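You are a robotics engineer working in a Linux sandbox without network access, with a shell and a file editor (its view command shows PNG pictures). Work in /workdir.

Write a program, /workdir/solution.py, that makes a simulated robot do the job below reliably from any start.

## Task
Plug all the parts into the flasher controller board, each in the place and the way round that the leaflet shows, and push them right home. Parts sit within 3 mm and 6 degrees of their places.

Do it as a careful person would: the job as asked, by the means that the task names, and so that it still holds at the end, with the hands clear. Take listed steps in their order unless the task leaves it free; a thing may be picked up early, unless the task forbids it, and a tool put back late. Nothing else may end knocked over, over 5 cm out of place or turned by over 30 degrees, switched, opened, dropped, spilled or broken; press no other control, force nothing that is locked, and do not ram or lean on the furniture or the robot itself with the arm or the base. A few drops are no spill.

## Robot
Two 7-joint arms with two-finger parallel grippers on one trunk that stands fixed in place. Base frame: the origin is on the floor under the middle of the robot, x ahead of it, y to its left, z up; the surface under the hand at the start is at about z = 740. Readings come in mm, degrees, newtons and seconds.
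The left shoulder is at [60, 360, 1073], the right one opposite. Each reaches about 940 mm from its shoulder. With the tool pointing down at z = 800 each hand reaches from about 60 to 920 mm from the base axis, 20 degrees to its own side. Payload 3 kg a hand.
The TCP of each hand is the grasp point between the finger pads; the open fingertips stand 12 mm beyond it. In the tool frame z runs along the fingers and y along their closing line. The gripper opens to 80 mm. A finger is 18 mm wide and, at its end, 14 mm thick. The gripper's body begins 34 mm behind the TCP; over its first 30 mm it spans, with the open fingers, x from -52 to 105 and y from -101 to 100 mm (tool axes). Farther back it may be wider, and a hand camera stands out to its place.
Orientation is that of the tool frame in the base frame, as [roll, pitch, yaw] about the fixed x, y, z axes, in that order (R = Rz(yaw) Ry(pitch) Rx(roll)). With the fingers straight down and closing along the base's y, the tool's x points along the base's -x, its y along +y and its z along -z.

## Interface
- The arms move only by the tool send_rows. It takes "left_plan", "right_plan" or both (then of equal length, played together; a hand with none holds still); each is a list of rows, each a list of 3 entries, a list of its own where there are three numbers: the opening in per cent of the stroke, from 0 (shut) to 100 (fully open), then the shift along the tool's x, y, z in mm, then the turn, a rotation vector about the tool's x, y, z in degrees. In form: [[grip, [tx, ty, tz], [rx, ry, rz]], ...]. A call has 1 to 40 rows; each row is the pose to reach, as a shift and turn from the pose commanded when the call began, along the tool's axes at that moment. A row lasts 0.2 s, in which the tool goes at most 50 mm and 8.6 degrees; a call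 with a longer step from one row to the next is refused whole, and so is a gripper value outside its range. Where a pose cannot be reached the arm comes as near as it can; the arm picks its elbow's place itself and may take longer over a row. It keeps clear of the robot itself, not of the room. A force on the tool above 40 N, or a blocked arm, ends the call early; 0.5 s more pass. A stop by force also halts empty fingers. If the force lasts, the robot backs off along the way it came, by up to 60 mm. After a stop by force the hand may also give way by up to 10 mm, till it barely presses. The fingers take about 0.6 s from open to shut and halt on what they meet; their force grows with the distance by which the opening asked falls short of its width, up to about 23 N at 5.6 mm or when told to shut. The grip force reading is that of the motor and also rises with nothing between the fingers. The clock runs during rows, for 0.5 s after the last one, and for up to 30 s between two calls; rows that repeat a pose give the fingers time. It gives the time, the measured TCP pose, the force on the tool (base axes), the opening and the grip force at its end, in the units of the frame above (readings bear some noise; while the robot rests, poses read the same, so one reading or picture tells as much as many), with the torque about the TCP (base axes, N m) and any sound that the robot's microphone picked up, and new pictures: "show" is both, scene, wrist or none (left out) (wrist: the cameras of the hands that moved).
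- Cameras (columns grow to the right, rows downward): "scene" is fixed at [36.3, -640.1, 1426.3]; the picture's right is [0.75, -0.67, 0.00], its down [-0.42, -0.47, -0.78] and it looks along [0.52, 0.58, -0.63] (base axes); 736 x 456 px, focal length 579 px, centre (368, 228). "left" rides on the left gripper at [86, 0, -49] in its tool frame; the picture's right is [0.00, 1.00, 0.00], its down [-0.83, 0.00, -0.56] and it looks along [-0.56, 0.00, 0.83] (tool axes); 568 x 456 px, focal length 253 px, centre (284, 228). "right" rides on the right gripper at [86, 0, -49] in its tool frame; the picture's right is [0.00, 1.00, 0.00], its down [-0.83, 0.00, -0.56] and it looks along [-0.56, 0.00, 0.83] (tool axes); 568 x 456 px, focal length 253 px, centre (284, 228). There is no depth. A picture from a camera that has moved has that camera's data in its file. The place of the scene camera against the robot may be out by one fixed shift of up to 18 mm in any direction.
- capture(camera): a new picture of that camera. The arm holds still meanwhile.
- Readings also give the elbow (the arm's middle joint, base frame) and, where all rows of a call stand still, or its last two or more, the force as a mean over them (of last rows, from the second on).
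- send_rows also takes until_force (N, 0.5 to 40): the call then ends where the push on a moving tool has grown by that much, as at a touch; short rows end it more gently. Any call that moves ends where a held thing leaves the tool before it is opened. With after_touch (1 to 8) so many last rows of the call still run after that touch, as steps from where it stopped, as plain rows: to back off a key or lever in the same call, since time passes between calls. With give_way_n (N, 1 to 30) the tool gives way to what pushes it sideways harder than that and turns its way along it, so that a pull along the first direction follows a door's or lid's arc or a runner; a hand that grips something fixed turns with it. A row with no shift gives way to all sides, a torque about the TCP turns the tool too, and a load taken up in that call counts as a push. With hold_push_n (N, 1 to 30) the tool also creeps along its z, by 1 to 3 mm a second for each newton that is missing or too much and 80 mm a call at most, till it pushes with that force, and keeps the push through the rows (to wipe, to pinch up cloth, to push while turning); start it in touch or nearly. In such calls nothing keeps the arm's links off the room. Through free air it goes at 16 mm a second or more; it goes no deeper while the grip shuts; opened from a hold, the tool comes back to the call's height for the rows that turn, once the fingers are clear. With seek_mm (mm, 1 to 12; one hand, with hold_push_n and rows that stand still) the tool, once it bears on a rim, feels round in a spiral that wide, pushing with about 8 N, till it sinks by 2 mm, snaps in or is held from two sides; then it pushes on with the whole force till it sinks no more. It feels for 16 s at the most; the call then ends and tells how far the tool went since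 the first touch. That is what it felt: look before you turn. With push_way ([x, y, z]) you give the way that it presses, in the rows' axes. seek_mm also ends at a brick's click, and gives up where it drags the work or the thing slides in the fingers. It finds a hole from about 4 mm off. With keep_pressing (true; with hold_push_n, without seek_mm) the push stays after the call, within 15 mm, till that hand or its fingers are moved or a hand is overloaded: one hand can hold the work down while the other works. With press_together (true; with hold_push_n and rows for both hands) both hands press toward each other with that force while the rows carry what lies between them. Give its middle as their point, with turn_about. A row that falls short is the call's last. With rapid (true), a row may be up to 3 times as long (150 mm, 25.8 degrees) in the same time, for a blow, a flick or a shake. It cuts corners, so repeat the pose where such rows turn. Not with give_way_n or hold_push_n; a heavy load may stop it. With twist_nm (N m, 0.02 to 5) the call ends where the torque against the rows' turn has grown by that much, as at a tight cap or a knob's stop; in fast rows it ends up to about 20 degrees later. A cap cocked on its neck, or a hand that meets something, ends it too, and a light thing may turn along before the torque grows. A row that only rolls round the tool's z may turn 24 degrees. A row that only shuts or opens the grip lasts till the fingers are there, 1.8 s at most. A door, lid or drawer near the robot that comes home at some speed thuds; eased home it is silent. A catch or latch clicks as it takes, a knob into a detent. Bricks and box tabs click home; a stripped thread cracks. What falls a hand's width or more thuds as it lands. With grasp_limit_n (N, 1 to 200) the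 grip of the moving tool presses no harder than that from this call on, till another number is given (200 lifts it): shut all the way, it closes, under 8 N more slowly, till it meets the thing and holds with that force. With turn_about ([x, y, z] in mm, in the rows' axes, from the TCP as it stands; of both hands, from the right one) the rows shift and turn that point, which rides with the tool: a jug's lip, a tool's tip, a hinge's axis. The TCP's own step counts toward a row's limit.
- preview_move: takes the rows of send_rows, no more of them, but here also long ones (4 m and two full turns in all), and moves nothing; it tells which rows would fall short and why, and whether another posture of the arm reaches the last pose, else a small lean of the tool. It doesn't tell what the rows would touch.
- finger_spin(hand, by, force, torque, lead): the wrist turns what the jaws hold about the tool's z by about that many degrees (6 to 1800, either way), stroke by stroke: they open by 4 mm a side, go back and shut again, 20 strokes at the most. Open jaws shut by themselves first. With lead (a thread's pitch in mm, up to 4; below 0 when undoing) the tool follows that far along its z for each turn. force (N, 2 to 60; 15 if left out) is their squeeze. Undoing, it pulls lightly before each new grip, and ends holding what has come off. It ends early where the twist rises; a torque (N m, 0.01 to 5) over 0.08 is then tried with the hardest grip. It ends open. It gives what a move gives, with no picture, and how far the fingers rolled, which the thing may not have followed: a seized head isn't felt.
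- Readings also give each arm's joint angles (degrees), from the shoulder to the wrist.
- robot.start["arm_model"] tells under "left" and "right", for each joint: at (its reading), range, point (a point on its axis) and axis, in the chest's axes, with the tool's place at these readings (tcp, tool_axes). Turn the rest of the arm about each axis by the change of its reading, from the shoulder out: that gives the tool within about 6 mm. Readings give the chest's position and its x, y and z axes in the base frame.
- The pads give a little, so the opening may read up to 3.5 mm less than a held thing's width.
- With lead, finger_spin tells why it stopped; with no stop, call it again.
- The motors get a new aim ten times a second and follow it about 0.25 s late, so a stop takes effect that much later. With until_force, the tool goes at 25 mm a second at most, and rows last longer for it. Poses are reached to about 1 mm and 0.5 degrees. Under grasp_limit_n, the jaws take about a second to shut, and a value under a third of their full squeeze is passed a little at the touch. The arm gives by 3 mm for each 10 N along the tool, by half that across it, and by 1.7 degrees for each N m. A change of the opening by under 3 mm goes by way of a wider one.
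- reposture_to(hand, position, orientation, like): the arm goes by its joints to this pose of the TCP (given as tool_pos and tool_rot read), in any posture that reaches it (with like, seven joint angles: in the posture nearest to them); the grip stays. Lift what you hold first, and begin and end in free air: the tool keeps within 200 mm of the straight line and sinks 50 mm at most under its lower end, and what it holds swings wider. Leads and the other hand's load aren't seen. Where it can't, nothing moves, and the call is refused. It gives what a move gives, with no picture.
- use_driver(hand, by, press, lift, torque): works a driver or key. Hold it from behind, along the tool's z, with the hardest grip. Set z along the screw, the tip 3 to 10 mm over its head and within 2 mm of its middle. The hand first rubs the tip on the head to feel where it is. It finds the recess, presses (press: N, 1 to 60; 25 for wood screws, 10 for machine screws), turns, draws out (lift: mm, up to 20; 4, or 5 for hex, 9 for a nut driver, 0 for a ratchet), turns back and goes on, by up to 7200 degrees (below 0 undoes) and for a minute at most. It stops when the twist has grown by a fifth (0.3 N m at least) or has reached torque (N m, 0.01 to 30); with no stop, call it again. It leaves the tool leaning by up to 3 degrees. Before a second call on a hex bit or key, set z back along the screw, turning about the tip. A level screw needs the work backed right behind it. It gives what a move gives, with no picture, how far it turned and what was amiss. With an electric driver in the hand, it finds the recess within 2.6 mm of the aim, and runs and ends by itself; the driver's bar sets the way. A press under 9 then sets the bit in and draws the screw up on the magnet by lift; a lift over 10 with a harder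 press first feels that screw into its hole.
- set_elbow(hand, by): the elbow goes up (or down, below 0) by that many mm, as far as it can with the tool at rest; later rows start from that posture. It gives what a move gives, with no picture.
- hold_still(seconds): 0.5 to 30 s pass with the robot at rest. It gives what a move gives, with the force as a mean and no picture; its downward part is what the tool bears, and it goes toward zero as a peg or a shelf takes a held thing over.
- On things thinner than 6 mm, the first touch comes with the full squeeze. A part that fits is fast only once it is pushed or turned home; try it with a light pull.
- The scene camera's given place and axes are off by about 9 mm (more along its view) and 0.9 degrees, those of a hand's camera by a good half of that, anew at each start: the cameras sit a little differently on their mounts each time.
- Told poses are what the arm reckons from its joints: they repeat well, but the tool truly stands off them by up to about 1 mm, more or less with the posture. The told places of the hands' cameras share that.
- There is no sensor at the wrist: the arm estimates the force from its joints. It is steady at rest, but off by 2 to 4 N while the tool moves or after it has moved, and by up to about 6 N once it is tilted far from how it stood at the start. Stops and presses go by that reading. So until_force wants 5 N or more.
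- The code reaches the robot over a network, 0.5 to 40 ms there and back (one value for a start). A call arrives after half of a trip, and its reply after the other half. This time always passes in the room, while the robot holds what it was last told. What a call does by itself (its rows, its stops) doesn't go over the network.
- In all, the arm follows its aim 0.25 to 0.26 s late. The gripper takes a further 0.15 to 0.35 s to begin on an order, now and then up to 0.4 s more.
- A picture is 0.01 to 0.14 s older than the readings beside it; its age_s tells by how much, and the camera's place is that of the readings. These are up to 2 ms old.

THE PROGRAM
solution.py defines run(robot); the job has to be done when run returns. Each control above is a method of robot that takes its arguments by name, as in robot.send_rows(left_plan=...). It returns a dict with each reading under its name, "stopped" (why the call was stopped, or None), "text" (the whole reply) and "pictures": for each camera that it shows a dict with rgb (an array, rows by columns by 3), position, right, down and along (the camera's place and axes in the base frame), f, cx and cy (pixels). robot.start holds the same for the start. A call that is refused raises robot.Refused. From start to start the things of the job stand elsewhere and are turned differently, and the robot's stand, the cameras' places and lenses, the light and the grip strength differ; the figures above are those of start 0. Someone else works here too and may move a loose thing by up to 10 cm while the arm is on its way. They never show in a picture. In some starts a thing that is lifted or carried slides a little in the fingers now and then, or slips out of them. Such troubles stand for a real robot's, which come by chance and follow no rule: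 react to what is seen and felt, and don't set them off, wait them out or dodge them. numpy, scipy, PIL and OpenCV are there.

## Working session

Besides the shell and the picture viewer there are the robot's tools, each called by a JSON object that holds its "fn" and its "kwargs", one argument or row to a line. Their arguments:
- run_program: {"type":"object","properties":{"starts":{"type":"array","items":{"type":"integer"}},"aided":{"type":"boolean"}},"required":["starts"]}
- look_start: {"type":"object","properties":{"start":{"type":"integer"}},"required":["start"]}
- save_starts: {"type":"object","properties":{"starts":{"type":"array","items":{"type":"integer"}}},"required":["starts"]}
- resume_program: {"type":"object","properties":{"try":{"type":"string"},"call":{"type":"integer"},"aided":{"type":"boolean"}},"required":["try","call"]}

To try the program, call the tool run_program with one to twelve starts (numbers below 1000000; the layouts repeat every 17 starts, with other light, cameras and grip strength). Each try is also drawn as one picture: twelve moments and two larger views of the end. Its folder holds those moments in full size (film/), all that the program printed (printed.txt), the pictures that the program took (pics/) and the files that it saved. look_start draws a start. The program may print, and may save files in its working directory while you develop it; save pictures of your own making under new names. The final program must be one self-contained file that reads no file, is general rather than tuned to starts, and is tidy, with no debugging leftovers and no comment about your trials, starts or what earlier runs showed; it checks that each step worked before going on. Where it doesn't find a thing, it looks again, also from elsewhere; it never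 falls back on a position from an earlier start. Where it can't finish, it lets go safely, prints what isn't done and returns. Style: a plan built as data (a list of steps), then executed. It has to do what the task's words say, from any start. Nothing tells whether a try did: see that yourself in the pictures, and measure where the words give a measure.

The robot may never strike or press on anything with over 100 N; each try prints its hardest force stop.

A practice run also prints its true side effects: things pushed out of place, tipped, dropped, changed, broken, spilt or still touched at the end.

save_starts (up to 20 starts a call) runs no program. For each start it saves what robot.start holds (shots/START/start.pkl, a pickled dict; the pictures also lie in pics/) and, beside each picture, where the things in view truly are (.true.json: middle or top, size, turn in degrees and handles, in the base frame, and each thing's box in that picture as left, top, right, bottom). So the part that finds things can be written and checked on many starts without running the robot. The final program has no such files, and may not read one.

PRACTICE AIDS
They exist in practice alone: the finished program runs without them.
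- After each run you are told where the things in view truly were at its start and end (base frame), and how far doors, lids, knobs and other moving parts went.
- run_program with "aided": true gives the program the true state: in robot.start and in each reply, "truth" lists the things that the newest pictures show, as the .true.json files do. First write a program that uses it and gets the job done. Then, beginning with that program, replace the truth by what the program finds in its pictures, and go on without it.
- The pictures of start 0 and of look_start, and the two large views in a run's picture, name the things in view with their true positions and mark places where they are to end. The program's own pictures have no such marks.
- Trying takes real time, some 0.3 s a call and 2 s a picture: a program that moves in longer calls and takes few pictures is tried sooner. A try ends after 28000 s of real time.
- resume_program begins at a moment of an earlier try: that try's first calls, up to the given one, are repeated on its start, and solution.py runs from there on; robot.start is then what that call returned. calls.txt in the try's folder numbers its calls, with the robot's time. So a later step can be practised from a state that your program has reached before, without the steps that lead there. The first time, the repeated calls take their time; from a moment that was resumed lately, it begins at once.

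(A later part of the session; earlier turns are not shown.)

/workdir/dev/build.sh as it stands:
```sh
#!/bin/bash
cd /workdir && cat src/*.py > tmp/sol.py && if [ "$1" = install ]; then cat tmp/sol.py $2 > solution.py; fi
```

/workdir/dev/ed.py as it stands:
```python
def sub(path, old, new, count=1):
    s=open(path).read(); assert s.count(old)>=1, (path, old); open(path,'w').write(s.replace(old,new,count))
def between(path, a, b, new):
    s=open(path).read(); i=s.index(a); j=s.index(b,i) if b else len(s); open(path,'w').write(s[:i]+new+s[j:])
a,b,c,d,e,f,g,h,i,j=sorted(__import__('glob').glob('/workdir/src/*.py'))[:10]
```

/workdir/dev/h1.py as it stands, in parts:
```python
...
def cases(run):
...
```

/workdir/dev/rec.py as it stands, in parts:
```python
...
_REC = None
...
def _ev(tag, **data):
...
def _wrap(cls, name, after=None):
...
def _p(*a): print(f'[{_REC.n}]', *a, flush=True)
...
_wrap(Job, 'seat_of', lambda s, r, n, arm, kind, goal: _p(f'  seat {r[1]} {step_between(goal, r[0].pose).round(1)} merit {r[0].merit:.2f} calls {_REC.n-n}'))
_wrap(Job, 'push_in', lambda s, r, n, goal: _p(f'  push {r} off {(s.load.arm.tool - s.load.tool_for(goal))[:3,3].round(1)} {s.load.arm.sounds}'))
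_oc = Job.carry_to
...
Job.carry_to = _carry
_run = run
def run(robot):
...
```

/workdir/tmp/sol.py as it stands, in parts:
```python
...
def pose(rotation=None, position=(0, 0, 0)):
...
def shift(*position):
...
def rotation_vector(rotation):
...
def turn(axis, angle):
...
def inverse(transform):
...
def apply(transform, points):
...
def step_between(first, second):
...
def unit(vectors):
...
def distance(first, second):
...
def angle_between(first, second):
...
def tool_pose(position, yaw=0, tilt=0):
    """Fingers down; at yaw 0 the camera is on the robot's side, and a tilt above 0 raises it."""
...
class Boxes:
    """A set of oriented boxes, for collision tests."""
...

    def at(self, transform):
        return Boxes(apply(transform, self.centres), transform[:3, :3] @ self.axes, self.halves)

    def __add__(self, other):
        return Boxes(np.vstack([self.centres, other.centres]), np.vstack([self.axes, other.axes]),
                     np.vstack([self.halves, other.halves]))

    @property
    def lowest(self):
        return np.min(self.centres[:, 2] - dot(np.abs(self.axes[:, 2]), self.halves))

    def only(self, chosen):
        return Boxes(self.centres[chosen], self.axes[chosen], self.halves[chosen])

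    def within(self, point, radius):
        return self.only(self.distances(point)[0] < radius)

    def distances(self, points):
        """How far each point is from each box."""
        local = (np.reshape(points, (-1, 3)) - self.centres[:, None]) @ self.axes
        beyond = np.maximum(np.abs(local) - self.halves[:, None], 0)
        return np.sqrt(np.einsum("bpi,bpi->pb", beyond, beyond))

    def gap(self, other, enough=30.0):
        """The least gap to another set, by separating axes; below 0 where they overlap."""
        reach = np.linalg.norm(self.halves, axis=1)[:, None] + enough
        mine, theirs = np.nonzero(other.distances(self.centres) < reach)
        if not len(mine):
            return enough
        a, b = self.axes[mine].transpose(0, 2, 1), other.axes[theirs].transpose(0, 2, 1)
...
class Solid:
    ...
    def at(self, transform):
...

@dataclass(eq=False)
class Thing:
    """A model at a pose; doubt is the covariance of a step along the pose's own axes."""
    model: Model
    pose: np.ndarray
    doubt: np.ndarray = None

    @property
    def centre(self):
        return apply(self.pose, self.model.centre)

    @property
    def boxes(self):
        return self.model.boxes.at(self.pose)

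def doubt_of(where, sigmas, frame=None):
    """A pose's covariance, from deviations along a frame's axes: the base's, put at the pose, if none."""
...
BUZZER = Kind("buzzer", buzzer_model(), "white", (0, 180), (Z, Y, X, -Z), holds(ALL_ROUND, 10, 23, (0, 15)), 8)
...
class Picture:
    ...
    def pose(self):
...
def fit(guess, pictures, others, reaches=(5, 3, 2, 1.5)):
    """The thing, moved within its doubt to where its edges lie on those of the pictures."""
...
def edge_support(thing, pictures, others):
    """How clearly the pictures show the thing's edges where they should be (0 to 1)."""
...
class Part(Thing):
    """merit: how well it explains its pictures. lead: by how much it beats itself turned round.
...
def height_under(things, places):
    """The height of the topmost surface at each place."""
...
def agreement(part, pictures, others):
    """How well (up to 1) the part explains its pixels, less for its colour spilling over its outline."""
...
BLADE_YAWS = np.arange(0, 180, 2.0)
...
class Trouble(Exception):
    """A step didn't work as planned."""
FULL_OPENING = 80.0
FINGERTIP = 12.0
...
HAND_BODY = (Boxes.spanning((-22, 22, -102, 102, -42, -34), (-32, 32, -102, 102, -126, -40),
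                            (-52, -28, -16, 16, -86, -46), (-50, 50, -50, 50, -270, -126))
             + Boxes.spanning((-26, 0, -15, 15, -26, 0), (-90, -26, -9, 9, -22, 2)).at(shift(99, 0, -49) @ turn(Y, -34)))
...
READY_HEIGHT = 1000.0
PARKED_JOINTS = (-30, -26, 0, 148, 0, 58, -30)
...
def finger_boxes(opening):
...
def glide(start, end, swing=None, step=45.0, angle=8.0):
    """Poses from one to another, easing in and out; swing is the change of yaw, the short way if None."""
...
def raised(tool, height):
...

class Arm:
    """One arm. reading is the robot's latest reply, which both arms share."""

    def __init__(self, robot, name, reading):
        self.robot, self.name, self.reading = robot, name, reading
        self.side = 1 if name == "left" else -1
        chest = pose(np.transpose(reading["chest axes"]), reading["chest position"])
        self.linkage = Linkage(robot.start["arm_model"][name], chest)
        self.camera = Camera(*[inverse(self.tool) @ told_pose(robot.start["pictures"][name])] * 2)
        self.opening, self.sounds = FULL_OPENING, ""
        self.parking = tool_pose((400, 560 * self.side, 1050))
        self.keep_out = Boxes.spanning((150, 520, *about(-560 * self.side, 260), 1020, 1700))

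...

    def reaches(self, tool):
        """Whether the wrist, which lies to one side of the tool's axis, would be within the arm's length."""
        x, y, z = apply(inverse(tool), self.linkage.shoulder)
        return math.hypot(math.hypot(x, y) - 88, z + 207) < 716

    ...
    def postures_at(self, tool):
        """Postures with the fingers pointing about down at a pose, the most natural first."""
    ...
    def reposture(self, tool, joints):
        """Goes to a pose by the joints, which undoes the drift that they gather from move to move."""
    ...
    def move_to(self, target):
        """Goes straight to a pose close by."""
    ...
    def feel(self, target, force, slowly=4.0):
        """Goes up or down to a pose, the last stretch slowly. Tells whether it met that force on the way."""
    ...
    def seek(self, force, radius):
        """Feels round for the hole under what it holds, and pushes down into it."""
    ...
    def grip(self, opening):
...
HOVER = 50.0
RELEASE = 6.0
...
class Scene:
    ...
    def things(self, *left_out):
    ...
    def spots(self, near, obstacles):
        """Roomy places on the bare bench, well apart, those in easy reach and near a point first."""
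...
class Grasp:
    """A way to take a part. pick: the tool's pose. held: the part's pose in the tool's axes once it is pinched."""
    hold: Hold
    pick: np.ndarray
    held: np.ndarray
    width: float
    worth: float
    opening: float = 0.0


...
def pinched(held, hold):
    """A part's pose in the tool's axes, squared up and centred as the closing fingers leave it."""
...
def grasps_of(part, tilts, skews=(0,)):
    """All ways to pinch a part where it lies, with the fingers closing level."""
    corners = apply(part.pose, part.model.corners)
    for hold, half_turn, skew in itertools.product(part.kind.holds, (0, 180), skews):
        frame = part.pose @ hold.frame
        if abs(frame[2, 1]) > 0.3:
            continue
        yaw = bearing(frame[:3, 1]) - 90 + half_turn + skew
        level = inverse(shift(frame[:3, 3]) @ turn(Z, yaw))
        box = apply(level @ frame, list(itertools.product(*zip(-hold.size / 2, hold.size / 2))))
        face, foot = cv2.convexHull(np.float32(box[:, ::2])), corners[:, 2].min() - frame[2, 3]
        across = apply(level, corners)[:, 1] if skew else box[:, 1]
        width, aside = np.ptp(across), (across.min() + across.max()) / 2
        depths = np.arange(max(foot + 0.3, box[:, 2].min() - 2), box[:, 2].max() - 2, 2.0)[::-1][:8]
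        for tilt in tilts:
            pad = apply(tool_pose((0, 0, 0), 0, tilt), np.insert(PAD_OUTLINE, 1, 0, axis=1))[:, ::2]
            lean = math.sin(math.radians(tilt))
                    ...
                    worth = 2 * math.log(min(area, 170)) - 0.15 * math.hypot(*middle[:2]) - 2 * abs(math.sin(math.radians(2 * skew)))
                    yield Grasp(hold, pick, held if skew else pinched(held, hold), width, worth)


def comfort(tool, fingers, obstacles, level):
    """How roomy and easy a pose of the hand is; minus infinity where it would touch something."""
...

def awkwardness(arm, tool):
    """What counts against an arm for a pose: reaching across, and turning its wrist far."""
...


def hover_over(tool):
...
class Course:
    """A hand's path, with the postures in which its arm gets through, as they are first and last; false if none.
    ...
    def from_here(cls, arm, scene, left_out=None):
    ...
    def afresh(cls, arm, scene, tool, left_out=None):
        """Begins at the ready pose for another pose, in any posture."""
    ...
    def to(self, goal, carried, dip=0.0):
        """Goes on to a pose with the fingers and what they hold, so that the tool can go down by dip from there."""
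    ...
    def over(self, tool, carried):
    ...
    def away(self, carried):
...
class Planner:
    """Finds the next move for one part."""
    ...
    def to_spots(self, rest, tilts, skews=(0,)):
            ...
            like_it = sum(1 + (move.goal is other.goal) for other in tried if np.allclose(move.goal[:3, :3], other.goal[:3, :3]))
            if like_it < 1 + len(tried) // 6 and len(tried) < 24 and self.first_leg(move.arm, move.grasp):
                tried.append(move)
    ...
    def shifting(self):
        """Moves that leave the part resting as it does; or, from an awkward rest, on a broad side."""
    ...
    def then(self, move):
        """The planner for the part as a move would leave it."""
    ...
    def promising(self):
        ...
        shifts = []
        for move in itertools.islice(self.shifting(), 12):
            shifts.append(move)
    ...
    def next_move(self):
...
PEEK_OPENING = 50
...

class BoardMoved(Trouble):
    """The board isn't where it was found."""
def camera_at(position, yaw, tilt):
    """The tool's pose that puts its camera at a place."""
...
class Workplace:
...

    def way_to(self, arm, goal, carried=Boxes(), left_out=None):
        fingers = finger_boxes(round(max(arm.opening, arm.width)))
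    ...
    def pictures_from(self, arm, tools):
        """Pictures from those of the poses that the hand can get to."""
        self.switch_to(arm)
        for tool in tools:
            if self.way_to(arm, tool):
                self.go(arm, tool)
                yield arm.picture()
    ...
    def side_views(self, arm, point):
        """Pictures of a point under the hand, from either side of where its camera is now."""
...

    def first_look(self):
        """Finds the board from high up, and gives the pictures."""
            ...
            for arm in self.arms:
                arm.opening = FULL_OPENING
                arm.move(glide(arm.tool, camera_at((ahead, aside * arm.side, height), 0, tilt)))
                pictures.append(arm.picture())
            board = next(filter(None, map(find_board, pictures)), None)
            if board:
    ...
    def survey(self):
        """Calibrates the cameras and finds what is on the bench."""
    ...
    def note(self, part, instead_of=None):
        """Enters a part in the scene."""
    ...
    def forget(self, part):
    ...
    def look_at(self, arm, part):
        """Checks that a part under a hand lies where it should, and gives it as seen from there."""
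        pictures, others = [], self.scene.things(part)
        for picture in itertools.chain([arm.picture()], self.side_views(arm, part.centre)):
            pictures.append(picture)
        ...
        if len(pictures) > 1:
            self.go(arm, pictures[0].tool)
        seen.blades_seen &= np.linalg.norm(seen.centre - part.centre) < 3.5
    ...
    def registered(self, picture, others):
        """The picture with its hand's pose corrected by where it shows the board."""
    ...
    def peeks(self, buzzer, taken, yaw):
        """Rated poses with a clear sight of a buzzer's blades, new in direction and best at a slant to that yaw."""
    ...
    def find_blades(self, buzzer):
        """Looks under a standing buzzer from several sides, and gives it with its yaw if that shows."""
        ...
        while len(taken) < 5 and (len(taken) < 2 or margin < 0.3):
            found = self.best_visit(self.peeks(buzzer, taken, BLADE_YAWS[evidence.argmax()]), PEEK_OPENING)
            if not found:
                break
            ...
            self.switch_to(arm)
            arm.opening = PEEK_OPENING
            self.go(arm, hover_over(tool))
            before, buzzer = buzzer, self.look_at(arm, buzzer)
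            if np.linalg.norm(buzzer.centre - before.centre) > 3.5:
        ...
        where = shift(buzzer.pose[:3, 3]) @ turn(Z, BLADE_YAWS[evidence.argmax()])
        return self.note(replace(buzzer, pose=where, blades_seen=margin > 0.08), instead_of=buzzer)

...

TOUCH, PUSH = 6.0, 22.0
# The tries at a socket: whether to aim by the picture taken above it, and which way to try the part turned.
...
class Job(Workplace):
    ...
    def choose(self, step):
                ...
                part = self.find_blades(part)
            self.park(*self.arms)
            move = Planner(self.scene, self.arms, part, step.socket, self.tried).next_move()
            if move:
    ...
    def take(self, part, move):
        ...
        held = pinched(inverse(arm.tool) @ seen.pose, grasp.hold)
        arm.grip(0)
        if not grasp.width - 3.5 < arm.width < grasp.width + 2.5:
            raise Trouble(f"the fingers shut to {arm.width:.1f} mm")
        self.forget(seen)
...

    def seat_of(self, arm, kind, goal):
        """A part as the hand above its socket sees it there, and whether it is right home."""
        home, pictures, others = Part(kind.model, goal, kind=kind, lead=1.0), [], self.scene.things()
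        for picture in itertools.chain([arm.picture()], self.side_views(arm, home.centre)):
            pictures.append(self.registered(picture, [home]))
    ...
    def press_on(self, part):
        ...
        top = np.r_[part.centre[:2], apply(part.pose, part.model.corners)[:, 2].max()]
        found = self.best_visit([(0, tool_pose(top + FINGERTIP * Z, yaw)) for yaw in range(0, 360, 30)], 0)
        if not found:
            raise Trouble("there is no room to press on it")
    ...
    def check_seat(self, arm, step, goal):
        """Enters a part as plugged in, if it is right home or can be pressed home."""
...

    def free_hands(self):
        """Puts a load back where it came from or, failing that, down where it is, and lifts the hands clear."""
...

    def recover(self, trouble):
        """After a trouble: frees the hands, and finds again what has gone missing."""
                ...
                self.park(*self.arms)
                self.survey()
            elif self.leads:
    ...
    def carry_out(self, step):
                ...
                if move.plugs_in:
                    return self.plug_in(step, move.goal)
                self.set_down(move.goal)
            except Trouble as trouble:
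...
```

```bash
cd /workdir/dev && python3 - <<'E'
from ed import *
sub(h,"len(tried) < 24","len(tried) < 36")
sub(h,"itertools.islice(self.shifting(), 12)","itertools.islice(self.shifting(), 20)")

# ---- the arm holds its load
sub(g,'''class Arm:
    """One arm. reading is the robot's latest reply, which both arms share."""
''','''@dataclass(eq=False)
class Load:
    """A part in a hand, its pose in the tool's axes; the width at which it was pinched, and the tool's pose then."""
    part: Part
    width: float
    pick: np.ndarray

    def tool_for(self, goal):
        return goal @ inverse(self.part.pose)


class Arm:
    """One arm. reading is the robot's latest reply, which both arms share."""
''')
sub(g,'self.opening, self.sounds = FULL_OPENING, ""','self.opening, self.load, self.sounds = FULL_OPENING, None, ""')
sub(g,'''    def reaches(self''','''    @property
    def fingers(self):
        """The boxes of the fingers and of what they hold, in the tool's axes."""
        return finger_boxes(round(max(self.opening, self.width))) + (self.load.part.boxes if self.load else Boxes())

    @property
    def held(self):
        """The part in the hand, as it stands in the room."""
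        return self.load.part.at(self.tool @ self.load.part.pose)

    @property
    def lost_load(self):
        return self.width < min(self.load.width - 2.5, 1.0)

    def reaches(self''')

between(i,'    def way_to(self','    def first_look','''    def withdraw(self, arm):
        """Takes a hand up to its ready pose, or else straight up."""
        if self.scene and arm.tool[2, 3] < READY_HEIGHT - 10:
            course = Course.from_here(arm, self.scene).away(arm.fingers)
            arm.move(course.path[1:] if course else glide(arm.tool, raised(arm.tool, 130)))

    def park(self, *arms):
        for arm in arms:
            if distance(arm.tool, arm.parking) > 20:
                self.withdraw(arm)
                arm.reposture(arm.parking, PARKED_JOINTS)

    def switch_to(self, arm):
        self.park(self.arms[self.arms[0] is arm])

    def set_out(self, course):
        """Brings an arm into the posture in which a course begins; by way of the parking pose if need be."""
        arm = course.arm
        self.switch_to(arm)
        self.withdraw(arm)
        try:
            arm.reposture(course.path[0], course.first[0])
        except Trouble:
            self.park(arm)
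            arm.reposture(course.path[0], course.first[0])

    def go(self, arm, goal, dip=0.0, left_out=None):
        """Takes a hand to a pose through free air, in another posture if need be."""
        self.switch_to(arm)
        course = Course.from_here(arm, self.scene, left_out).to(goal, arm.fingers, dip)
        if not course:
            course = Course.afresh(arm, self.scene, goal, left_out).to(goal, arm.fingers, dip)
            if not course:
                raise NoWay(f"the {arm.name} arm has no way there")
            self.set_out(course)
        arm.move(course.path[1:])

    def go_over(self, arm, tool, left_out=None):
        self.go(arm, hover_over(tool), HOVER, left_out)

    def views_about(self, arm, point, views):
        """Pictures of a point from those of the camera's places that the hand can get to."""
        arm.opening, foot, pictures = FULL_OPENING, np.r_[point[:2], self.scene.level], []
        for ahead, aside, height, yaw, tilt in views:
            with contextlib.suppress(NoWay):
                self.go(arm, camera_at(foot + (ahead, aside * arm.side, height), yaw * arm.side, tilt))
                pictures.append(arm.picture())
        return pictures

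    def views_of(self, arm, point):
        """Pictures of a point under a hand, as they are asked for: from where it is, then from either side."""
        tool = arm.tool
        yield arm.picture()
        for yaw in (40, -40):
            course = Course.from_here(arm, self.scene).to(shift(point + 15 * Z) @ turn(Z, yaw) @ shift(-point) @ tool, arm.fingers)
            if course:
                arm.move(course.path[1:])
                yield arm.picture()

    def best_visit(self, rated_tools, fingers, arms):
        """The best arm and pose among rated poses, with room and reach taken into account; or None."""
        obstacles = self.scene.obstacles()
        roomy = [(rating + comfort(tool, fingers, obstacles, self.scene.level), tool) for rating, tool in rated_tools]
        options = sorted(((rating - awkwardness(arm, tool), arm, tool) for rating, tool in roomy for arm in arms
                          if rating > -np.inf and arm.reaches(tool)), key=lambda option: -option[0])
        return next(((arm, tool) for _, arm, tool in options[:40]
                     if Course.afresh(arm, self.scene, tool).over(tool, fingers)), None)

''')
sub(i,'''class BoardMoved(Trouble):''','''class NoWay(Trouble):
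    """An arm can't get to a pose."""


class BoardMoved(Trouble):''')
sub(i,'''                arm.opening = FULL_OPENING
                arm.move(glide(arm.tool, camera_at((ahead, aside * arm.side, height), 0, tilt)))
                pictures.append(arm.picture())
''','''                tool = camera_at((ahead, aside * arm.side, height), 0, tilt)
                self.withdraw(arm)
                arm.reposture(tool, arm.postures_at(tool)[0])
                if arm.opening < FULL_OPENING:
                    arm.grip(FULL_OPENING)
                pictures.append(arm.picture())
''')
sub(i,"itertools.chain([arm.picture()], self.side_views(arm, part.centre))","self.views_of(arm, part.centre)")
sub(i,"self.go(arm, pictures[0].tool)","self.go(arm, pictures[0].tool, HOVER)")
sub(i,'''            found = self.best_visit(self.peeks(buzzer, taken, BLADE_YAWS[evidence.argmax()]), PEEK_OPENING)
''','''            peeks = self.peeks(buzzer, taken, BLADE_YAWS[evidence.argmax()])
            found = self.best_visit(peeks, finger_boxes(PEEK_OPENING), self.arms)
''')
sub(i,'''            self.switch_to(arm)
            arm.opening = PEEK_OPENING
            self.go(arm, hover_over(tool))
''','''            arm.opening = PEEK_OPENING
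            self.go_over(arm, tool)
''')
sub(i,"blades_seen=margin > 0.08)","blades_seen=margin > (0.12 if len(taken) > 1 else 0.3))")

between(j,'TOUCH, PUSH','    def seat_of','''TOUCH, PUSH = 6.0, 23.0
# Ways in which a part may have slid in the fingers: how far down, and how far round their closing line.
SLIDES = tuple(itertools.product((0, 3, 6), (0, 12, -12, 24, -24)))


def found_in_hand(part, picture, others):
    """A held part where a picture from that hand shows it: about where it should be, unless it has clearly slid."""
    tool, rivals = picture.tool, []
    pivot = shift(apply(tool, (0, 0, 7))) @ pose(tool[:3, :3])
    for drop, swing in SLIDES:
        where = raised(pivot @ turn(Y, swing) @ inverse(pivot) @ part.pose, -drop)
        sigmas = (0.8, 0.3, 0.8, 0.7, 4 if drop or swing else 1.5, 0.7)
        rival = fit(part.at(where, doubt_of(where, sigmas, pivot)), [picture], others, (5, 3, 2, 1.5))
        merit = 0.5 * agreement(rival, [picture], others) + 0.75 * edge_support(rival, [picture], others)
        rivals.append((merit - 0.05 * bool(drop or swing) - 0.005 * drop - 0.002 * abs(swing), rival))
    return max(rivals, key=lambda pair: pair[0])[1]


class Job(Workplace):
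    """tried: the tool's poses at the grasps so far, so that one that came to nothing isn't tried again."""

    def __init__(self, robot, plan):
        super().__init__(robot, [step.kind for step in plan])
        self.tried = []

    def choose(self, step):
        """A part for a step and its next move, or None."""
        home = self.scene.home(step.socket)
        for part in sorted((part for part in self.scene.loose if part.kind is step.kind),
                           key=lambda part: distance(part.pose, home)):
            if part.kind is BUZZER and part.upright and not part.blades_seen:
                part = self.find_blades(part)
            move = Planner(self.scene, self.arms, part, step.socket, self.tried).next_move()
            if move:
                return part, move
        return None

    def take(self, part, move):
        arm, grasp = move.arm, move.grasp
        self.set_out(move.course)
        arm.opening = grasp.opening
        self.go_over(arm, grasp.pick, left_out=part)
        seen = self.look_at(arm, part)
        change = step_between(part.pose, seen.pose)
        if np.linalg.norm(change[3:]) > 20 or seen.blades_seen != part.blades_seen:
            raise Trouble("it doesn't lie as it did")
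        swing = rotation_vector(seen.pose @ inverse(part.pose))[2]
        pick = shift(*seen.centre[:2], 0) @ turn(Z, swing) @ shift(*-part.centre[:2], 0) @ grasp.pick
        self.tried.append(grasp.pick)
        arm.move_to(raised(pick, HOVER - 15))
        to_the_bench = finger_boxes(0).at(pick).lowest < self.scene.level + 1
        if arm.feel(raised(pick, -2 * to_the_bench), TOUCH, slowly=8):
            if not to_the_bench or arm.tool[2, 3] > pick[2, 3] + 2.5:
                raise Trouble("the fingers met something")
            arm.move([raised(arm.tool, 0.3)])
        held = pinched(inverse(arm.tool) @ seen.pose, grasp.hold) if grasp.square else inverse(arm.tool) @ seen.pose
        arm.grip(0)
        if not grasp.width - 3.5 < arm.width < grasp.width + 2.5:
            raise Trouble(f"the fingers shut to {arm.width:.1f} mm")
        self.forget(seen)
        arm.load = Load(seen.at(held), arm.width, arm.tool)
        arm.move_to(hover_over(arm.tool))

    def carry_to(self, arm, goal):
        """Brings the load over a goal, finds how it sits in the fingers, and gives the picture."""
        load = arm.load
        self.go_over(arm, load.tool_for(goal))
        if arm.lost_load:
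            raise Trouble("it slipped out of the fingers")
        picture = arm.picture()
        load.part = load.part.at(inverse(picture.tool) @ found_in_hand(arm.held, picture, self.scene.things()).pose)
        if not has_room(load.tool_for(goal), finger_boxes(round(load.width)), self.scene):
            raise Trouble("it has turned in the fingers")
        return picture

    def lower(self, arm, put):
        """Lowers the load until it rests."""
        arm.move_to(raised(put, HOVER - 15))
        if arm.feel(raised(put, -2.5), TOUCH - 1, slowly=8):
            arm.move([raised(arm.tool, 0.3)])

    def let_go(self, arm):
        arm.load = None
        arm.grip(arm.width + RELEASE)
        arm.move_to(hover_over(arm.tool))

    def set_down(self, arm, goal):
        self.carry_to(arm, goal)
        self.lower(arm, arm.load.tool_for(goal))
        aside = arm.held.centre - apply(goal, arm.load.part.model.centre)
        part = self.note(replace(arm.held, pose=shift(*aside[:2], 0) @ goal, blades_seen=False))
        self.let_go(arm)
        self.look_at(arm, part)

    def push_in(self, arm, goal):
        """Feels the load into its socket and pushes it home. Tells whether it snapped in."""
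        put, depth = arm.load.tool_for(goal), arm.load.part.kind.depth
        arm.move_to(raised(put, HOVER - 15))
        arm.sounds = ""
        arm.feel(raised(put, -2), TOUCH + 2, slowly=depth + 6)
        height = arm.tool[2, 3] - put[2, 3]
        if height > depth - 1.4 and "snap" not in arm.sounds:
            arm.seek(PUSH, 3)
        else:
            arm.feel(raised(arm.tool, -height - 12), PUSH, slowly=25)
        return "snap" in arm.sounds

    def plug_in(self, arm, step, goal):
        """Tries the load in its socket: as the board was found, then as the last picture shows it, then turned a little."""
        for by_picture, way in ((False, 0), (True, 0), (False, 1), (False, -1))[:4 if step.kind is BUZZER else 3]:
            picture = self.carry_to(arm, goal)
            correction = picture.tool @ inverse(self.registered(picture, [arm.held]).tool)
            aim = goal @ turn(Z, 11 * way * (step.kind is BUZZER))
            if self.push_in(arm, correction @ aim if by_picture else aim):
                self.let_go(arm)
                return self.check_seat(arm, step, goal)
            arm.move_to(raised(arm.tool, 25))
        raise Trouble("it doesn't go in")

''')
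sub(j,"itertools.chain([arm.picture()], self.side_views(arm, home.centre))","self.views_of(arm, home.centre)")
sub(j,'''        found = self.best_visit([(0, tool_pose(top + FINGERTIP * Z, yaw)) for yaw in range(0, 360, 30)], 0)
''','''        tools = [(0, tool_pose(top + (FINGERTIP + 1) * Z, yaw)) for yaw in range(0, 360, 30)]
        found = self.best_visit(tools, finger_boxes(0), self.arms)
''')
sub(j,'''        self.switch_to(arm)
        arm.grip(0)
        self.go(arm, hover_over(tool))
''','''        arm.grip(0)
        self.go_over(arm, tool)
''')
between(j,'    def free_hands','    def recover','''    def put_back(self, arm):
        """Lowers a load with the hand as it was at the pick: where it came from or, if that was the board, on a spot."""
        scene, pick = self.scene, arm.load.pick
        if height_under([scene.board], [pick[:3, 3]])[0] > scene.level:
            height = pick[2, 3] + scene.level - arm.fingers.at(pick).lowest + 1
            tools = [(-number, shift(*spot[:2], height) @ turn(Z, yaw) @ pose(pick[:3, :3]))
                     for number, spot in enumerate(scene.spots(pick[:3, 3], scene.obstacles())) for yaw in range(0, 360, 45)]
            pick = (self.best_visit(tools, arm.fingers, [arm]) or (arm, pick))[1]
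        self.go_over(arm, pick)
        self.lower(arm, pick)

    def free_hands(self):
        """Puts a load back or, failing that, down where it is, and lifts the hands clear."""
        for arm in self.arms:
            if arm.load:
                arm.grip(0)
                try:
                    if not arm.lost_load:
                        self.put_back(arm)
                except Trouble:
                    arm.feel(raised(arm.tool, self.scene.level - arm.fingers.at(arm.tool).lowest - 2), TOUCH)
                self.leads.append(arm.held.centre)
                arm.load = None
            if arm.opening == 0:
                arm.grip(arm.width + RELEASE)
            if arm.tool[2, 3] < self.scene.level + 80:
                arm.move_to(hover_over(arm.tool))

''')
sub(j,"return self.plug_in(step, move.goal)","return self.plug_in(move.arm, step, move.goal)")
sub(j,"self.set_down(move.goal)","self.set_down(move.arm, move.goal)")
sub(j,"""                self.park(*self.arms)
                self.survey()""","""                self.survey()""")
sub(h,'''    """A way to take a part. pick: the tool's pose. held: the part's pose in the tool's axes once it is pinched."""
    hold: Hold
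''','''    """A way to take a part. square: whether the pads lie flat on the hold, and not across its corners.

    pick: the tool's pose. held: the part's pose in the tool's axes once it is pinched.
    """
    hold: Hold
    square: bool
''')
sub(h,"yield Grasp(hold, pick,","yield Grasp(hold, not skew, pick,")
sub(h,'''def awkwardness(''','''def has_room(tool, fingers, scene):
    """Whether the hand would touch nothing at a pose."""
    hand = (HAND_BODY + fingers).at(tool)
    return hand.lowest > scene.level - 4 and hand.gap(scene.obstacles()) > -1.5


def awkwardness(''')
r='/workdir/dev/rec.py'
between(r,"_wrap(Job, 'push_in'","_run = run",'''_wrap(Job, 'push_in', lambda s, r, n, arm, goal: _p(f'  push {r} off {(arm.tool - arm.load.tool_for(goal))[:3,3].round(1)} {arm.sounds}', 'seek' * ('seek_mm' in _REC.log[-1][1])))
_oc = Job.carry_to
def _carry(s, arm, goal):
    before = arm.load.part.pose; c = arm.load.part.model.centre
    try: return _oc(s, arm, goal)
    finally:
        if _REC.log[-1][0] == 'capture':
            now = arm.load.part.pose; _ev('carried', held=now, before=before, kind=arm.load.part.kind.name)
            t = [apply(inverse(arm.tool), t['centre']) for t in _REC.log[-1][2].get('truth') or []]; t = [(x - apply(now, c)).round(1) for x in t if np.linalg.norm(x - apply(now, c)) < 20]
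            _p(f'  held {(apply(now, c) - apply(before, c)).round(1)} {rotation_vector(now @ inverse(before)).round(1)} true', *t)
Job.carry_to = _carry
_wrap(Job, 'put_back', lambda s, r, n, arm: _p('  put back at', arm.tool[:3,3].round()))
_wrap(Job, 'press_on', lambda s, r, n, part: _p('  pressed'))
''')
E
cd ..; dev/build.sh; cat > dev/h2.py <<'E'
# in-hand hypotheses on recorded pictures
from h1 import *
for run in sys.argv[1:]:
    for n,job,p,kind,d,t in cases(run):
        c=kind.model.centre; t0=time.time()
        r=found_in_hand(Part(kind.model,p.tool@d['before'],kind=kind),p,job.scene.things()); now=inverse(p.tool)@r.pose
        print(n,kind.name,'moved',(apply(now,c)-apply(d['before'],c)).round(1),rotation_vector(now@inverse(d['before'])).round(0),'err',t and (apply(inverse(p.tool),t['centre'])-apply(now,c)).round(1),'tilt',t and (t['tilt'],round(angle_between(r.pose[:3,2],Z))),f'{time.time()-t0:.1f}s')
E
timeout 550 python3 dev/h2.py 012_start3
```

```text
41 orange plug moved [-0.8  0.1 -1. ] [-0.  0. -0.] err [-0.4 -1.6  0.2] tilt (1, 0) 0.4s
58 green plug moved [ 0.9 -0.   0.1] [-0. -1.  0.] err [-2.2 -0.2 -1.8] tilt (0, 1) 0.4s
76 green plug moved [-0.8  0.1 -1. ] [-0. -0.  0.] err [ 0.  -1.5  0.9] tilt (1, 1) 0.4s
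94 green plug moved [-0.6 -0.  -0.4] [-0. -0.  0.] err [-0.6 -1.5  0.4] tilt (0, 0) 0.4s
115 timer card moved [ 0.2 -0.4  0.1] [2. 0. 1.] err [-2.7  0.1 -1.6] tilt (1, 2) 0.5s
134 relay moved [ 0.2 -0.1  0.4] [-0.  0. -0.] err [-0.3 -0.8  0.5] tilt (1, 0) 0.5s
150 relay moved [-0.2 -0.1 -0.3] [-0. -0.  0.] err [ 0.7 -0.5 -0.3] tilt (0, 1) 0.5s
157 relay moved [-0.5 -0.2 -0.2] [ 1. -1. -0.] err [ 0.5 -0.7  0.1] tilt (3, 2) 0.5s
174 relay moved [-0.8  0.  -1.3] [-0. -2.  0.] err [-2.3  0.1  0.2] tilt (1, 2) 0.5s
191 relay moved [-0.4 -0.1  0.2] [ 0. -0. -0.] err [-1.2 -0.6  1.4] tilt (0, 0) 0.5s
208 knob moved [-0.4 -0.4 -1.3] [-1.  1. -0.] err [-0.6  0.2  0.5] tilt (2, 1) 0.5s
235 buzzer moved [ 0.5 -0.  -0.7] [ 0. -0. -0.] err [-1.5  0.6  0.6] tilt (1, 1) 0.4s
252 blue fuse moved [ 0.4  0.2 -0.2] [-0. -1.  0.] err [-1.4 -0.9  0.1] tilt (88, 87) 0.4s
276 blue fuse moved [-1.2 -0.  -1.2] [ 0. -1. -0.] err [-0.6 -0.  -0.5] tilt (1, 1) 0.4s
295 yellow fuse moved [-0.2 -0.1 -0.9] [ 0. -0. -0.] err [-1.9 -1.   0.3] tilt (88, 87) 0.4s
318 yellow fuse moved [-0.2  0.  -0.2] [-0. -2.  0.] err [-0.3  0.8  1.4] tilt (1, 2) 0.4s
```

```bash
cd /workdir/dev && python3 - <<'E'
from ed import *
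between(j,'# Ways in which a part may have slid','class Job','''# How a held part may be off: across the camera's sight, slid down, and slid round the fingers' closing line.
OFFSETS = ((-2, 0, 0), (2, 0, 0), *itertools.product([0], (0, 3.5, 6, 8.5), (0, 12, -12, 24, -24)))


def found_in_hand(part, picture, others):
    """A held part where a picture from that hand shows it: about where it should be, unless it has clearly slid."""
    pivot, rivals = picture.tool @ shift(0, 0, 7), []
    sideways = unit(np.cross(part.centre - picture.eye, pivot[:3, 1]))
    for across, drop, swing in OFFSETS:
        where = shift(across * sideways - drop * Z) @ pivot @ turn(Y, swing) @ inverse(pivot) @ part.pose
        sigmas = (0.5, 0.3, 0.5, 0.7, 4 if drop or swing else 1.5, 0.7)
        rival = fit(part.at(where, doubt_of(where, sigmas, pivot)), [picture], others, (3, 2, 1.5))
        merit = 0.5 * agreement(rival, [picture], others) + 0.75 * edge_support(rival, [picture], others)
        rivals.append((merit - 0.04 * bool(drop or swing) - 0.004 * (abs(across) + drop) - 0.002 * abs(swing), rival))
    return max(rivals, key=lambda pair: pair[0])[1]


''')
E
cd ..; dev/build.sh; timeout 550 python3 dev/h2.py 012_start3 012_start2 012_start4 | cut -c1-130
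```

```text
41 orange plug moved [-0.8  0.1 -1. ] [-0.  0. -0.] err [-0.4 -1.6  0.2] tilt (1, 0) 0.5s
58 green plug moved [-0.8  0.  -1.7] [-0.  1.  0.] err [-0.4 -0.2  0. ] tilt (0, 0) 0.4s
76 green plug moved [-0.9  0.  -1. ] [ 0. -1.  0.] err [ 0.2 -1.4  0.9] tilt (1, 1) 0.5s
94 green plug moved [-0.5 -0.  -0.5] [-0. -0.  0.] err [-0.8 -1.5  0.5] tilt (0, 0) 0.5s
115 timer card moved [-1.3 -0.2 -1.9] [1. 1. 0.] err [-1.1 -0.1  0.4] tilt (1, 1) 0.5s
134 relay moved [ 0.2 -0.1  0.4] [-0.  0. -0.] err [-0.3 -0.8  0.5] tilt (1, 0) 0.5s
150 relay moved [-0.2 -0.1 -0.3] [-0. -1.  0.] err [ 0.7 -0.5 -0.3] tilt (0, 1) 0.6s
157 relay moved [-0.5 -0.2 -0.2] [ 1. -1. -0.] err [ 0.5 -0.7  0.1] tilt (3, 2) 0.6s
174 relay moved [-0.9  0.  -1.3] [-0. -0.  0.] err [-2.2  0.1  0.2] tilt (1, 1) 0.6s
191 relay moved [-0.3 -0.1  0.1] [ 0. -0. -0.] err [-1.2 -0.6  1.5] tilt (0, 0) 0.5s
208 knob moved [-0.5 -0.4 -1.3] [-1.  1.  0.] err [-0.5  0.2  0.4] tilt (2, 1) 0.6s
235 buzzer moved [ 0.3  0.  -0.6] [ 0. -1. -0.] err [-1.4  0.6  0.5] tilt (1, 1) 0.5s
252 blue fuse moved [ 0.2  0.2 -0. ] [-0. -1.  0.] err [-1.2 -0.8 -0. ] tilt (88, 87) 0.4s
276 blue fuse moved [-1.1 -0.  -1.2] [ 0. -0. -0.] err [-0.6 -0.  -0.5] tilt (1, 0) 0.4s
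295 yellow fuse moved [-0.3 -0.1 -0.9] [ 0. -0. -0.] err [-1.8 -1.   0.3] tilt (88, 87) 0.4s
318 yellow fuse moved [-1.  -0.   2.8] [-0. 10.  0.] err [ 0.5  0.8 -1.5] tilt (1, 9) 0.4s
53 orange plug moved [-0.2  0.1 -0.5] [0. 0. 0.] err [0.2 0.2 0.3] tilt (90, 90) 0.4s
69 orange plug moved [-0.5  0.2 -1. ] [-0.  1.  0.] err [0.4 0.5 0.5] tilt (90, 91) 0.4s
85 orange plug moved [ 1.   0.1 -0.5] [ 1. -1. -0.] err [2.3 0.9 0.2] tilt (91, 92) 0.5s
101 orange plug moved [-0.4  0.  -0.5] [ 0. -0.  0.] err [0.6 0.1 1. ] tilt (90, 89) 0.5s
117 orange plug moved [ 0.4  0.  -1. ] [ 0.  1. -0.] err [1.5 0.3 0.5] tilt (0, 2) 0.4s
133 orange plug moved [ 0.2  0.1 -0.6] [-0.  0.  0.] err [ 1.1 -0.4  0.8] tilt (0, 0) 0.5s
150 green plug moved [-0.1 -0.  -0.1] [0. 1. 0.] err [0.2 0.4 0.3] tilt (1, 1) 0.4s
167 green plug moved [-0.2 -0.1 -0.3] [-0. -1. -0.] err [ 0.9 -0.1  0.5] tilt (0, 1) 0.4s
184 green plug moved [-0.2 -0.  -0.2] [-0.  1.  0.] err [0.8 0.  0.5] tilt (1, 1) 0.5s
201 timer card moved [-0.2 -0.2 -0.3] [1. 1. 1.] err [0.9 0.2 0.9] tilt (1, 2) 0.6s
218 relay moved [ 0.  -0.1 -0.8] [-0. -1. -0.] err [ 0.9 -0.  -0.1] tilt (0, 1) 0.6s
225 relay moved [-0.  -0.1 -0.2] [ 0.  0. -0.] err [0.3 0.2 0.4] tilt (1, 1) 0.6s
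242 relay moved [-0.3 -0.2 -0.6] [ 1.  0. -0.] err [ 0.3  0.3 -0. ] tilt (1, 1) 0.6s
259 relay moved [ 0.  -0.  -0.1] [-1.  0.  0.] err [1.  0.2 0.3] tilt (0, 0) 0.6s
266 relay moved [ 0.9 -0.  -0.4] [-0.  1.  0.] err [1.2 0.1 0.1] tilt (2, 1) 0.6s
283 knob moved [ 0.3  0.2 -0.8] [ 1.  0. -0.] err [-0.   0.6  0.8] tilt (2, 1) 0.5s
306 buzzer moved [ 0.2 -0.  -0.5] [-0. -0. -0.] err [-0.4  0.1  0.8] tilt (0, 0) 0.6s
313 buzzer moved [ 0.2 -0.  -0.2] [-0.  4.  0.] err [ 0.1 -0.1  0.6] tilt (5, 4) 0.5s
320 buzzer moved [ 0.7  0.1 -0.6] [ 0. 11. -0.] err [0.6 0.  0.9] tilt (12, 11) 0.6s
343 buzzer moved [-0.3 -0.1  1.8] [-0.  1.  0.] err [-1.2 -0.1  1.1] tilt (0, 1) 0.4s
376 buzzer moved [ 0.1 -0.1 -0.4] [ 0. -0. -0.] err [-0.9  0.3  1. ] tilt (0, 0) 0.5s
394 blue fuse moved [-0.  -0.2 -0.3] [ 0. -1. -0.] err [0.5 0.4 0.3] tilt (89, 87) 0.4s
411 blue fuse moved [ 0.1 -0.1 -0.1] [ 0.  1. -0.] err [ 0.6 -0.2 -0.3] tilt (0, 1) 0.4s
430 yellow fuse moved [ 0.2 -0.1 -0.5] [ 0. -2.  0.] err [ 0.4 -0.1  0.3] tilt (88, 85) 0.5s
447 yellow fuse moved [-0.  -0.1 -0.1] [-0. -1.  0.] err [ 1.2 -0.2  0.3] tilt (89, 87) 0.5s
463 yellow fuse moved [-0.   0.  -0.1] [-0. -1.  0.] err [-0.2 -0.   0.5] tilt (88, 87) 0.4s
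501 yellow fuse moved [ 0.2 -0.2  0.3] [ 0. -0. -0.] err [-0.2 -0.1  0.3] tilt (1, 0) 0.5s
519 red fuse moved [-0.2 -0.1 -0.6] [ 1.  1. -0.] err [0.8 0.7 0.3] tilt (1, 1) 0.5s
526 red fuse moved [-3.5  0.1  1.8] [-0. -3.  0.] err [-3.8 -0.2 -1.2] tilt (25, 3) 0.5s
533 red fuse moved [-0.1  0.   0.2] [-0. -0.  0.] err [-2.6  0.5 -3.3] tilt (32, 0) 0.5s
540 red fuse moved [ 0.3 -0.   0.4] [ 0.  3. -0.] err [ 0.5 -0.1 -6.2] tilt (31, 3) 0.5s
548 red fuse moved [0.4 0.  0.3] [-0.  3.  0.] err [-0.2  0.3 -6. ] tilt (119, 85) 0.6s
573 red fuse moved [ 0.1  0.  -0.6] [-0.  1.  0.] err [-0.5  0.3  0.9] tilt (2, 1) 0.5s
636 red fuse moved [-0.6 -0.  -0.9] [-0.  0.  0.] err [5.5 0.7 4.3] tilt (86, 0) 0.4s
643 red fuse moved [ 0.8 -0.2  1.4] [ 0.  0. -0.] err [13.2  0.2 -0.9] tilt (130, 0) 0.4s
650 red fuse moved [ 1.8 -0.   1.9] [ 0.  2. -0.] err [13.7  0.5 -9.9] tilt (163, 2) 0.4s
657 red fuse moved [ 0.  -0.1  0. ] [ 0. -0. -0.] err [ 9.3  0.3 -6.9] tilt (171, 0) 0.4s
666 red fuse moved [1.2 0.1 2. ] [-0. -1.  0.] err [ 5.2 -0.4 -6.6] tilt (84, 87) 0.4s
691 red fuse moved [0.2 0.  0.2] [-0. -0.  0.] err [-3.2  0.1 -5.2] tilt (176, 0) 0.5s
698 red fuse moved [-0.1  0.4 -0.3] [-0.  0.  0.] err [-3.5 -1.3 -4.9] tilt (176, 1) 0.5s
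705 red fuse moved [ 0.   0.2 -0.1] [-0.  0.  0.] err [-3.6 -1.1 -4.4] tilt (176, 0) 0.5s
712 red fuse moved [-0.   0.  -0.1] [-0.  0.  0.] err [-3.5 -1.9 -5. ] tilt (176, 0) 0.5s
721 red fuse moved [-6.5 -0.   4.3] [0. 9. 0.] err [ 3.7 -1.1 -9.5] tilt (88, 97) 0.5s
746 red fuse moved [ 0.  -0.   0.1] [-0. -0. -0.] err [-4.4  0.5 -3.5] tilt (175, 0) 0.4s
753 red fuse moved [0.2 0.3 0.2] [-0.  0.  0.] err [-5.3 -0.4 -4.6] tilt (179, 1) 0.4s
760 red fuse moved [-0.6  0.  -0.1] [-0. -2. -0.] err [-4.2  0.7 -4.6] tilt (180, 2) 0.5s
767 red fuse moved [ 0.2 -0.1  0.2] [ 0. -0. -0.] err [-3.8 -0.  -4.8] tilt (179, 0) 0.5s
776 red fuse moved [ 0.2  0.3 -0. ] [-0.  1.  0.] err [-3.7 -0.6 -5. ] tilt (92, 88) 0.4sTraceback (most recent call last):
  File "/workdir/dev/h2.py", line 4, in <module>
    for n,job,p,kind,d,t in cases(run):
                            ~~~~~^^^^^
  File "/workdir/dev/h1.py", line 4, in cases
    job,R=setup(run)
          ~~~~~^^^^^
  File "/workdir/dev/v1.py", line 12, in setup
    pickle.dump(([(a.camera.told,a.camera.mount,a.camera.tint) for a in job.arms],job.scene.board.pose),open(f,'wb'))
                                                                                  ^^^^^^^^^^^^^^^
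AttributeError: 'NoneType' object has no attribute 'board'
```

```bash
cd /workdir && sed -i 's/merit - 0.04 \* bool(drop or swing)/merit - 0.07 * bool(drop or swing)/' src/j_job.py && dev/build.sh install dev/rec.py && python3 -c "
import ast,builtins,sys
src=open('solution.py').read(); t=ast.parse(src)
names={n.id for n in ast.walk(t) if isinstance(n,ast.Name) and isinstance(n.ctx,ast.Load)}
defs={n.id for n in ast.walk(t) if isinstance(n,ast.Name) and not isinstance(n.ctx,ast.Load)}|{n.name for n in ast.walk(t) if isinstance(n,(ast.FunctionDef,ast.ClassDef,ast.ExceptHandler))}|{n.arg for n in ast.walk(t) if isinstance(n,ast.arg)}|{(a.asname or a.name) for n in ast.walk(t) if isinstance(n,(ast.Import,ast.ImportFrom)) for a in n.names}
print(names-defs-set(dir(builtins)))
attrs={n.attr for n in ast.walk(t) if isinstance(n,ast.Attribute) and isinstance(n.ctx,ast.Load) and isinstance(n.value,ast.Name) and n.value.id in('self','arm','scene','load')}
have={n.attr for n in ast.walk(t) if isinstance(n,ast.Attribute) and not isinstance(n.ctx,ast.Load)}|defs
print(attrs-have)
"
```

```text
set()
set()
```

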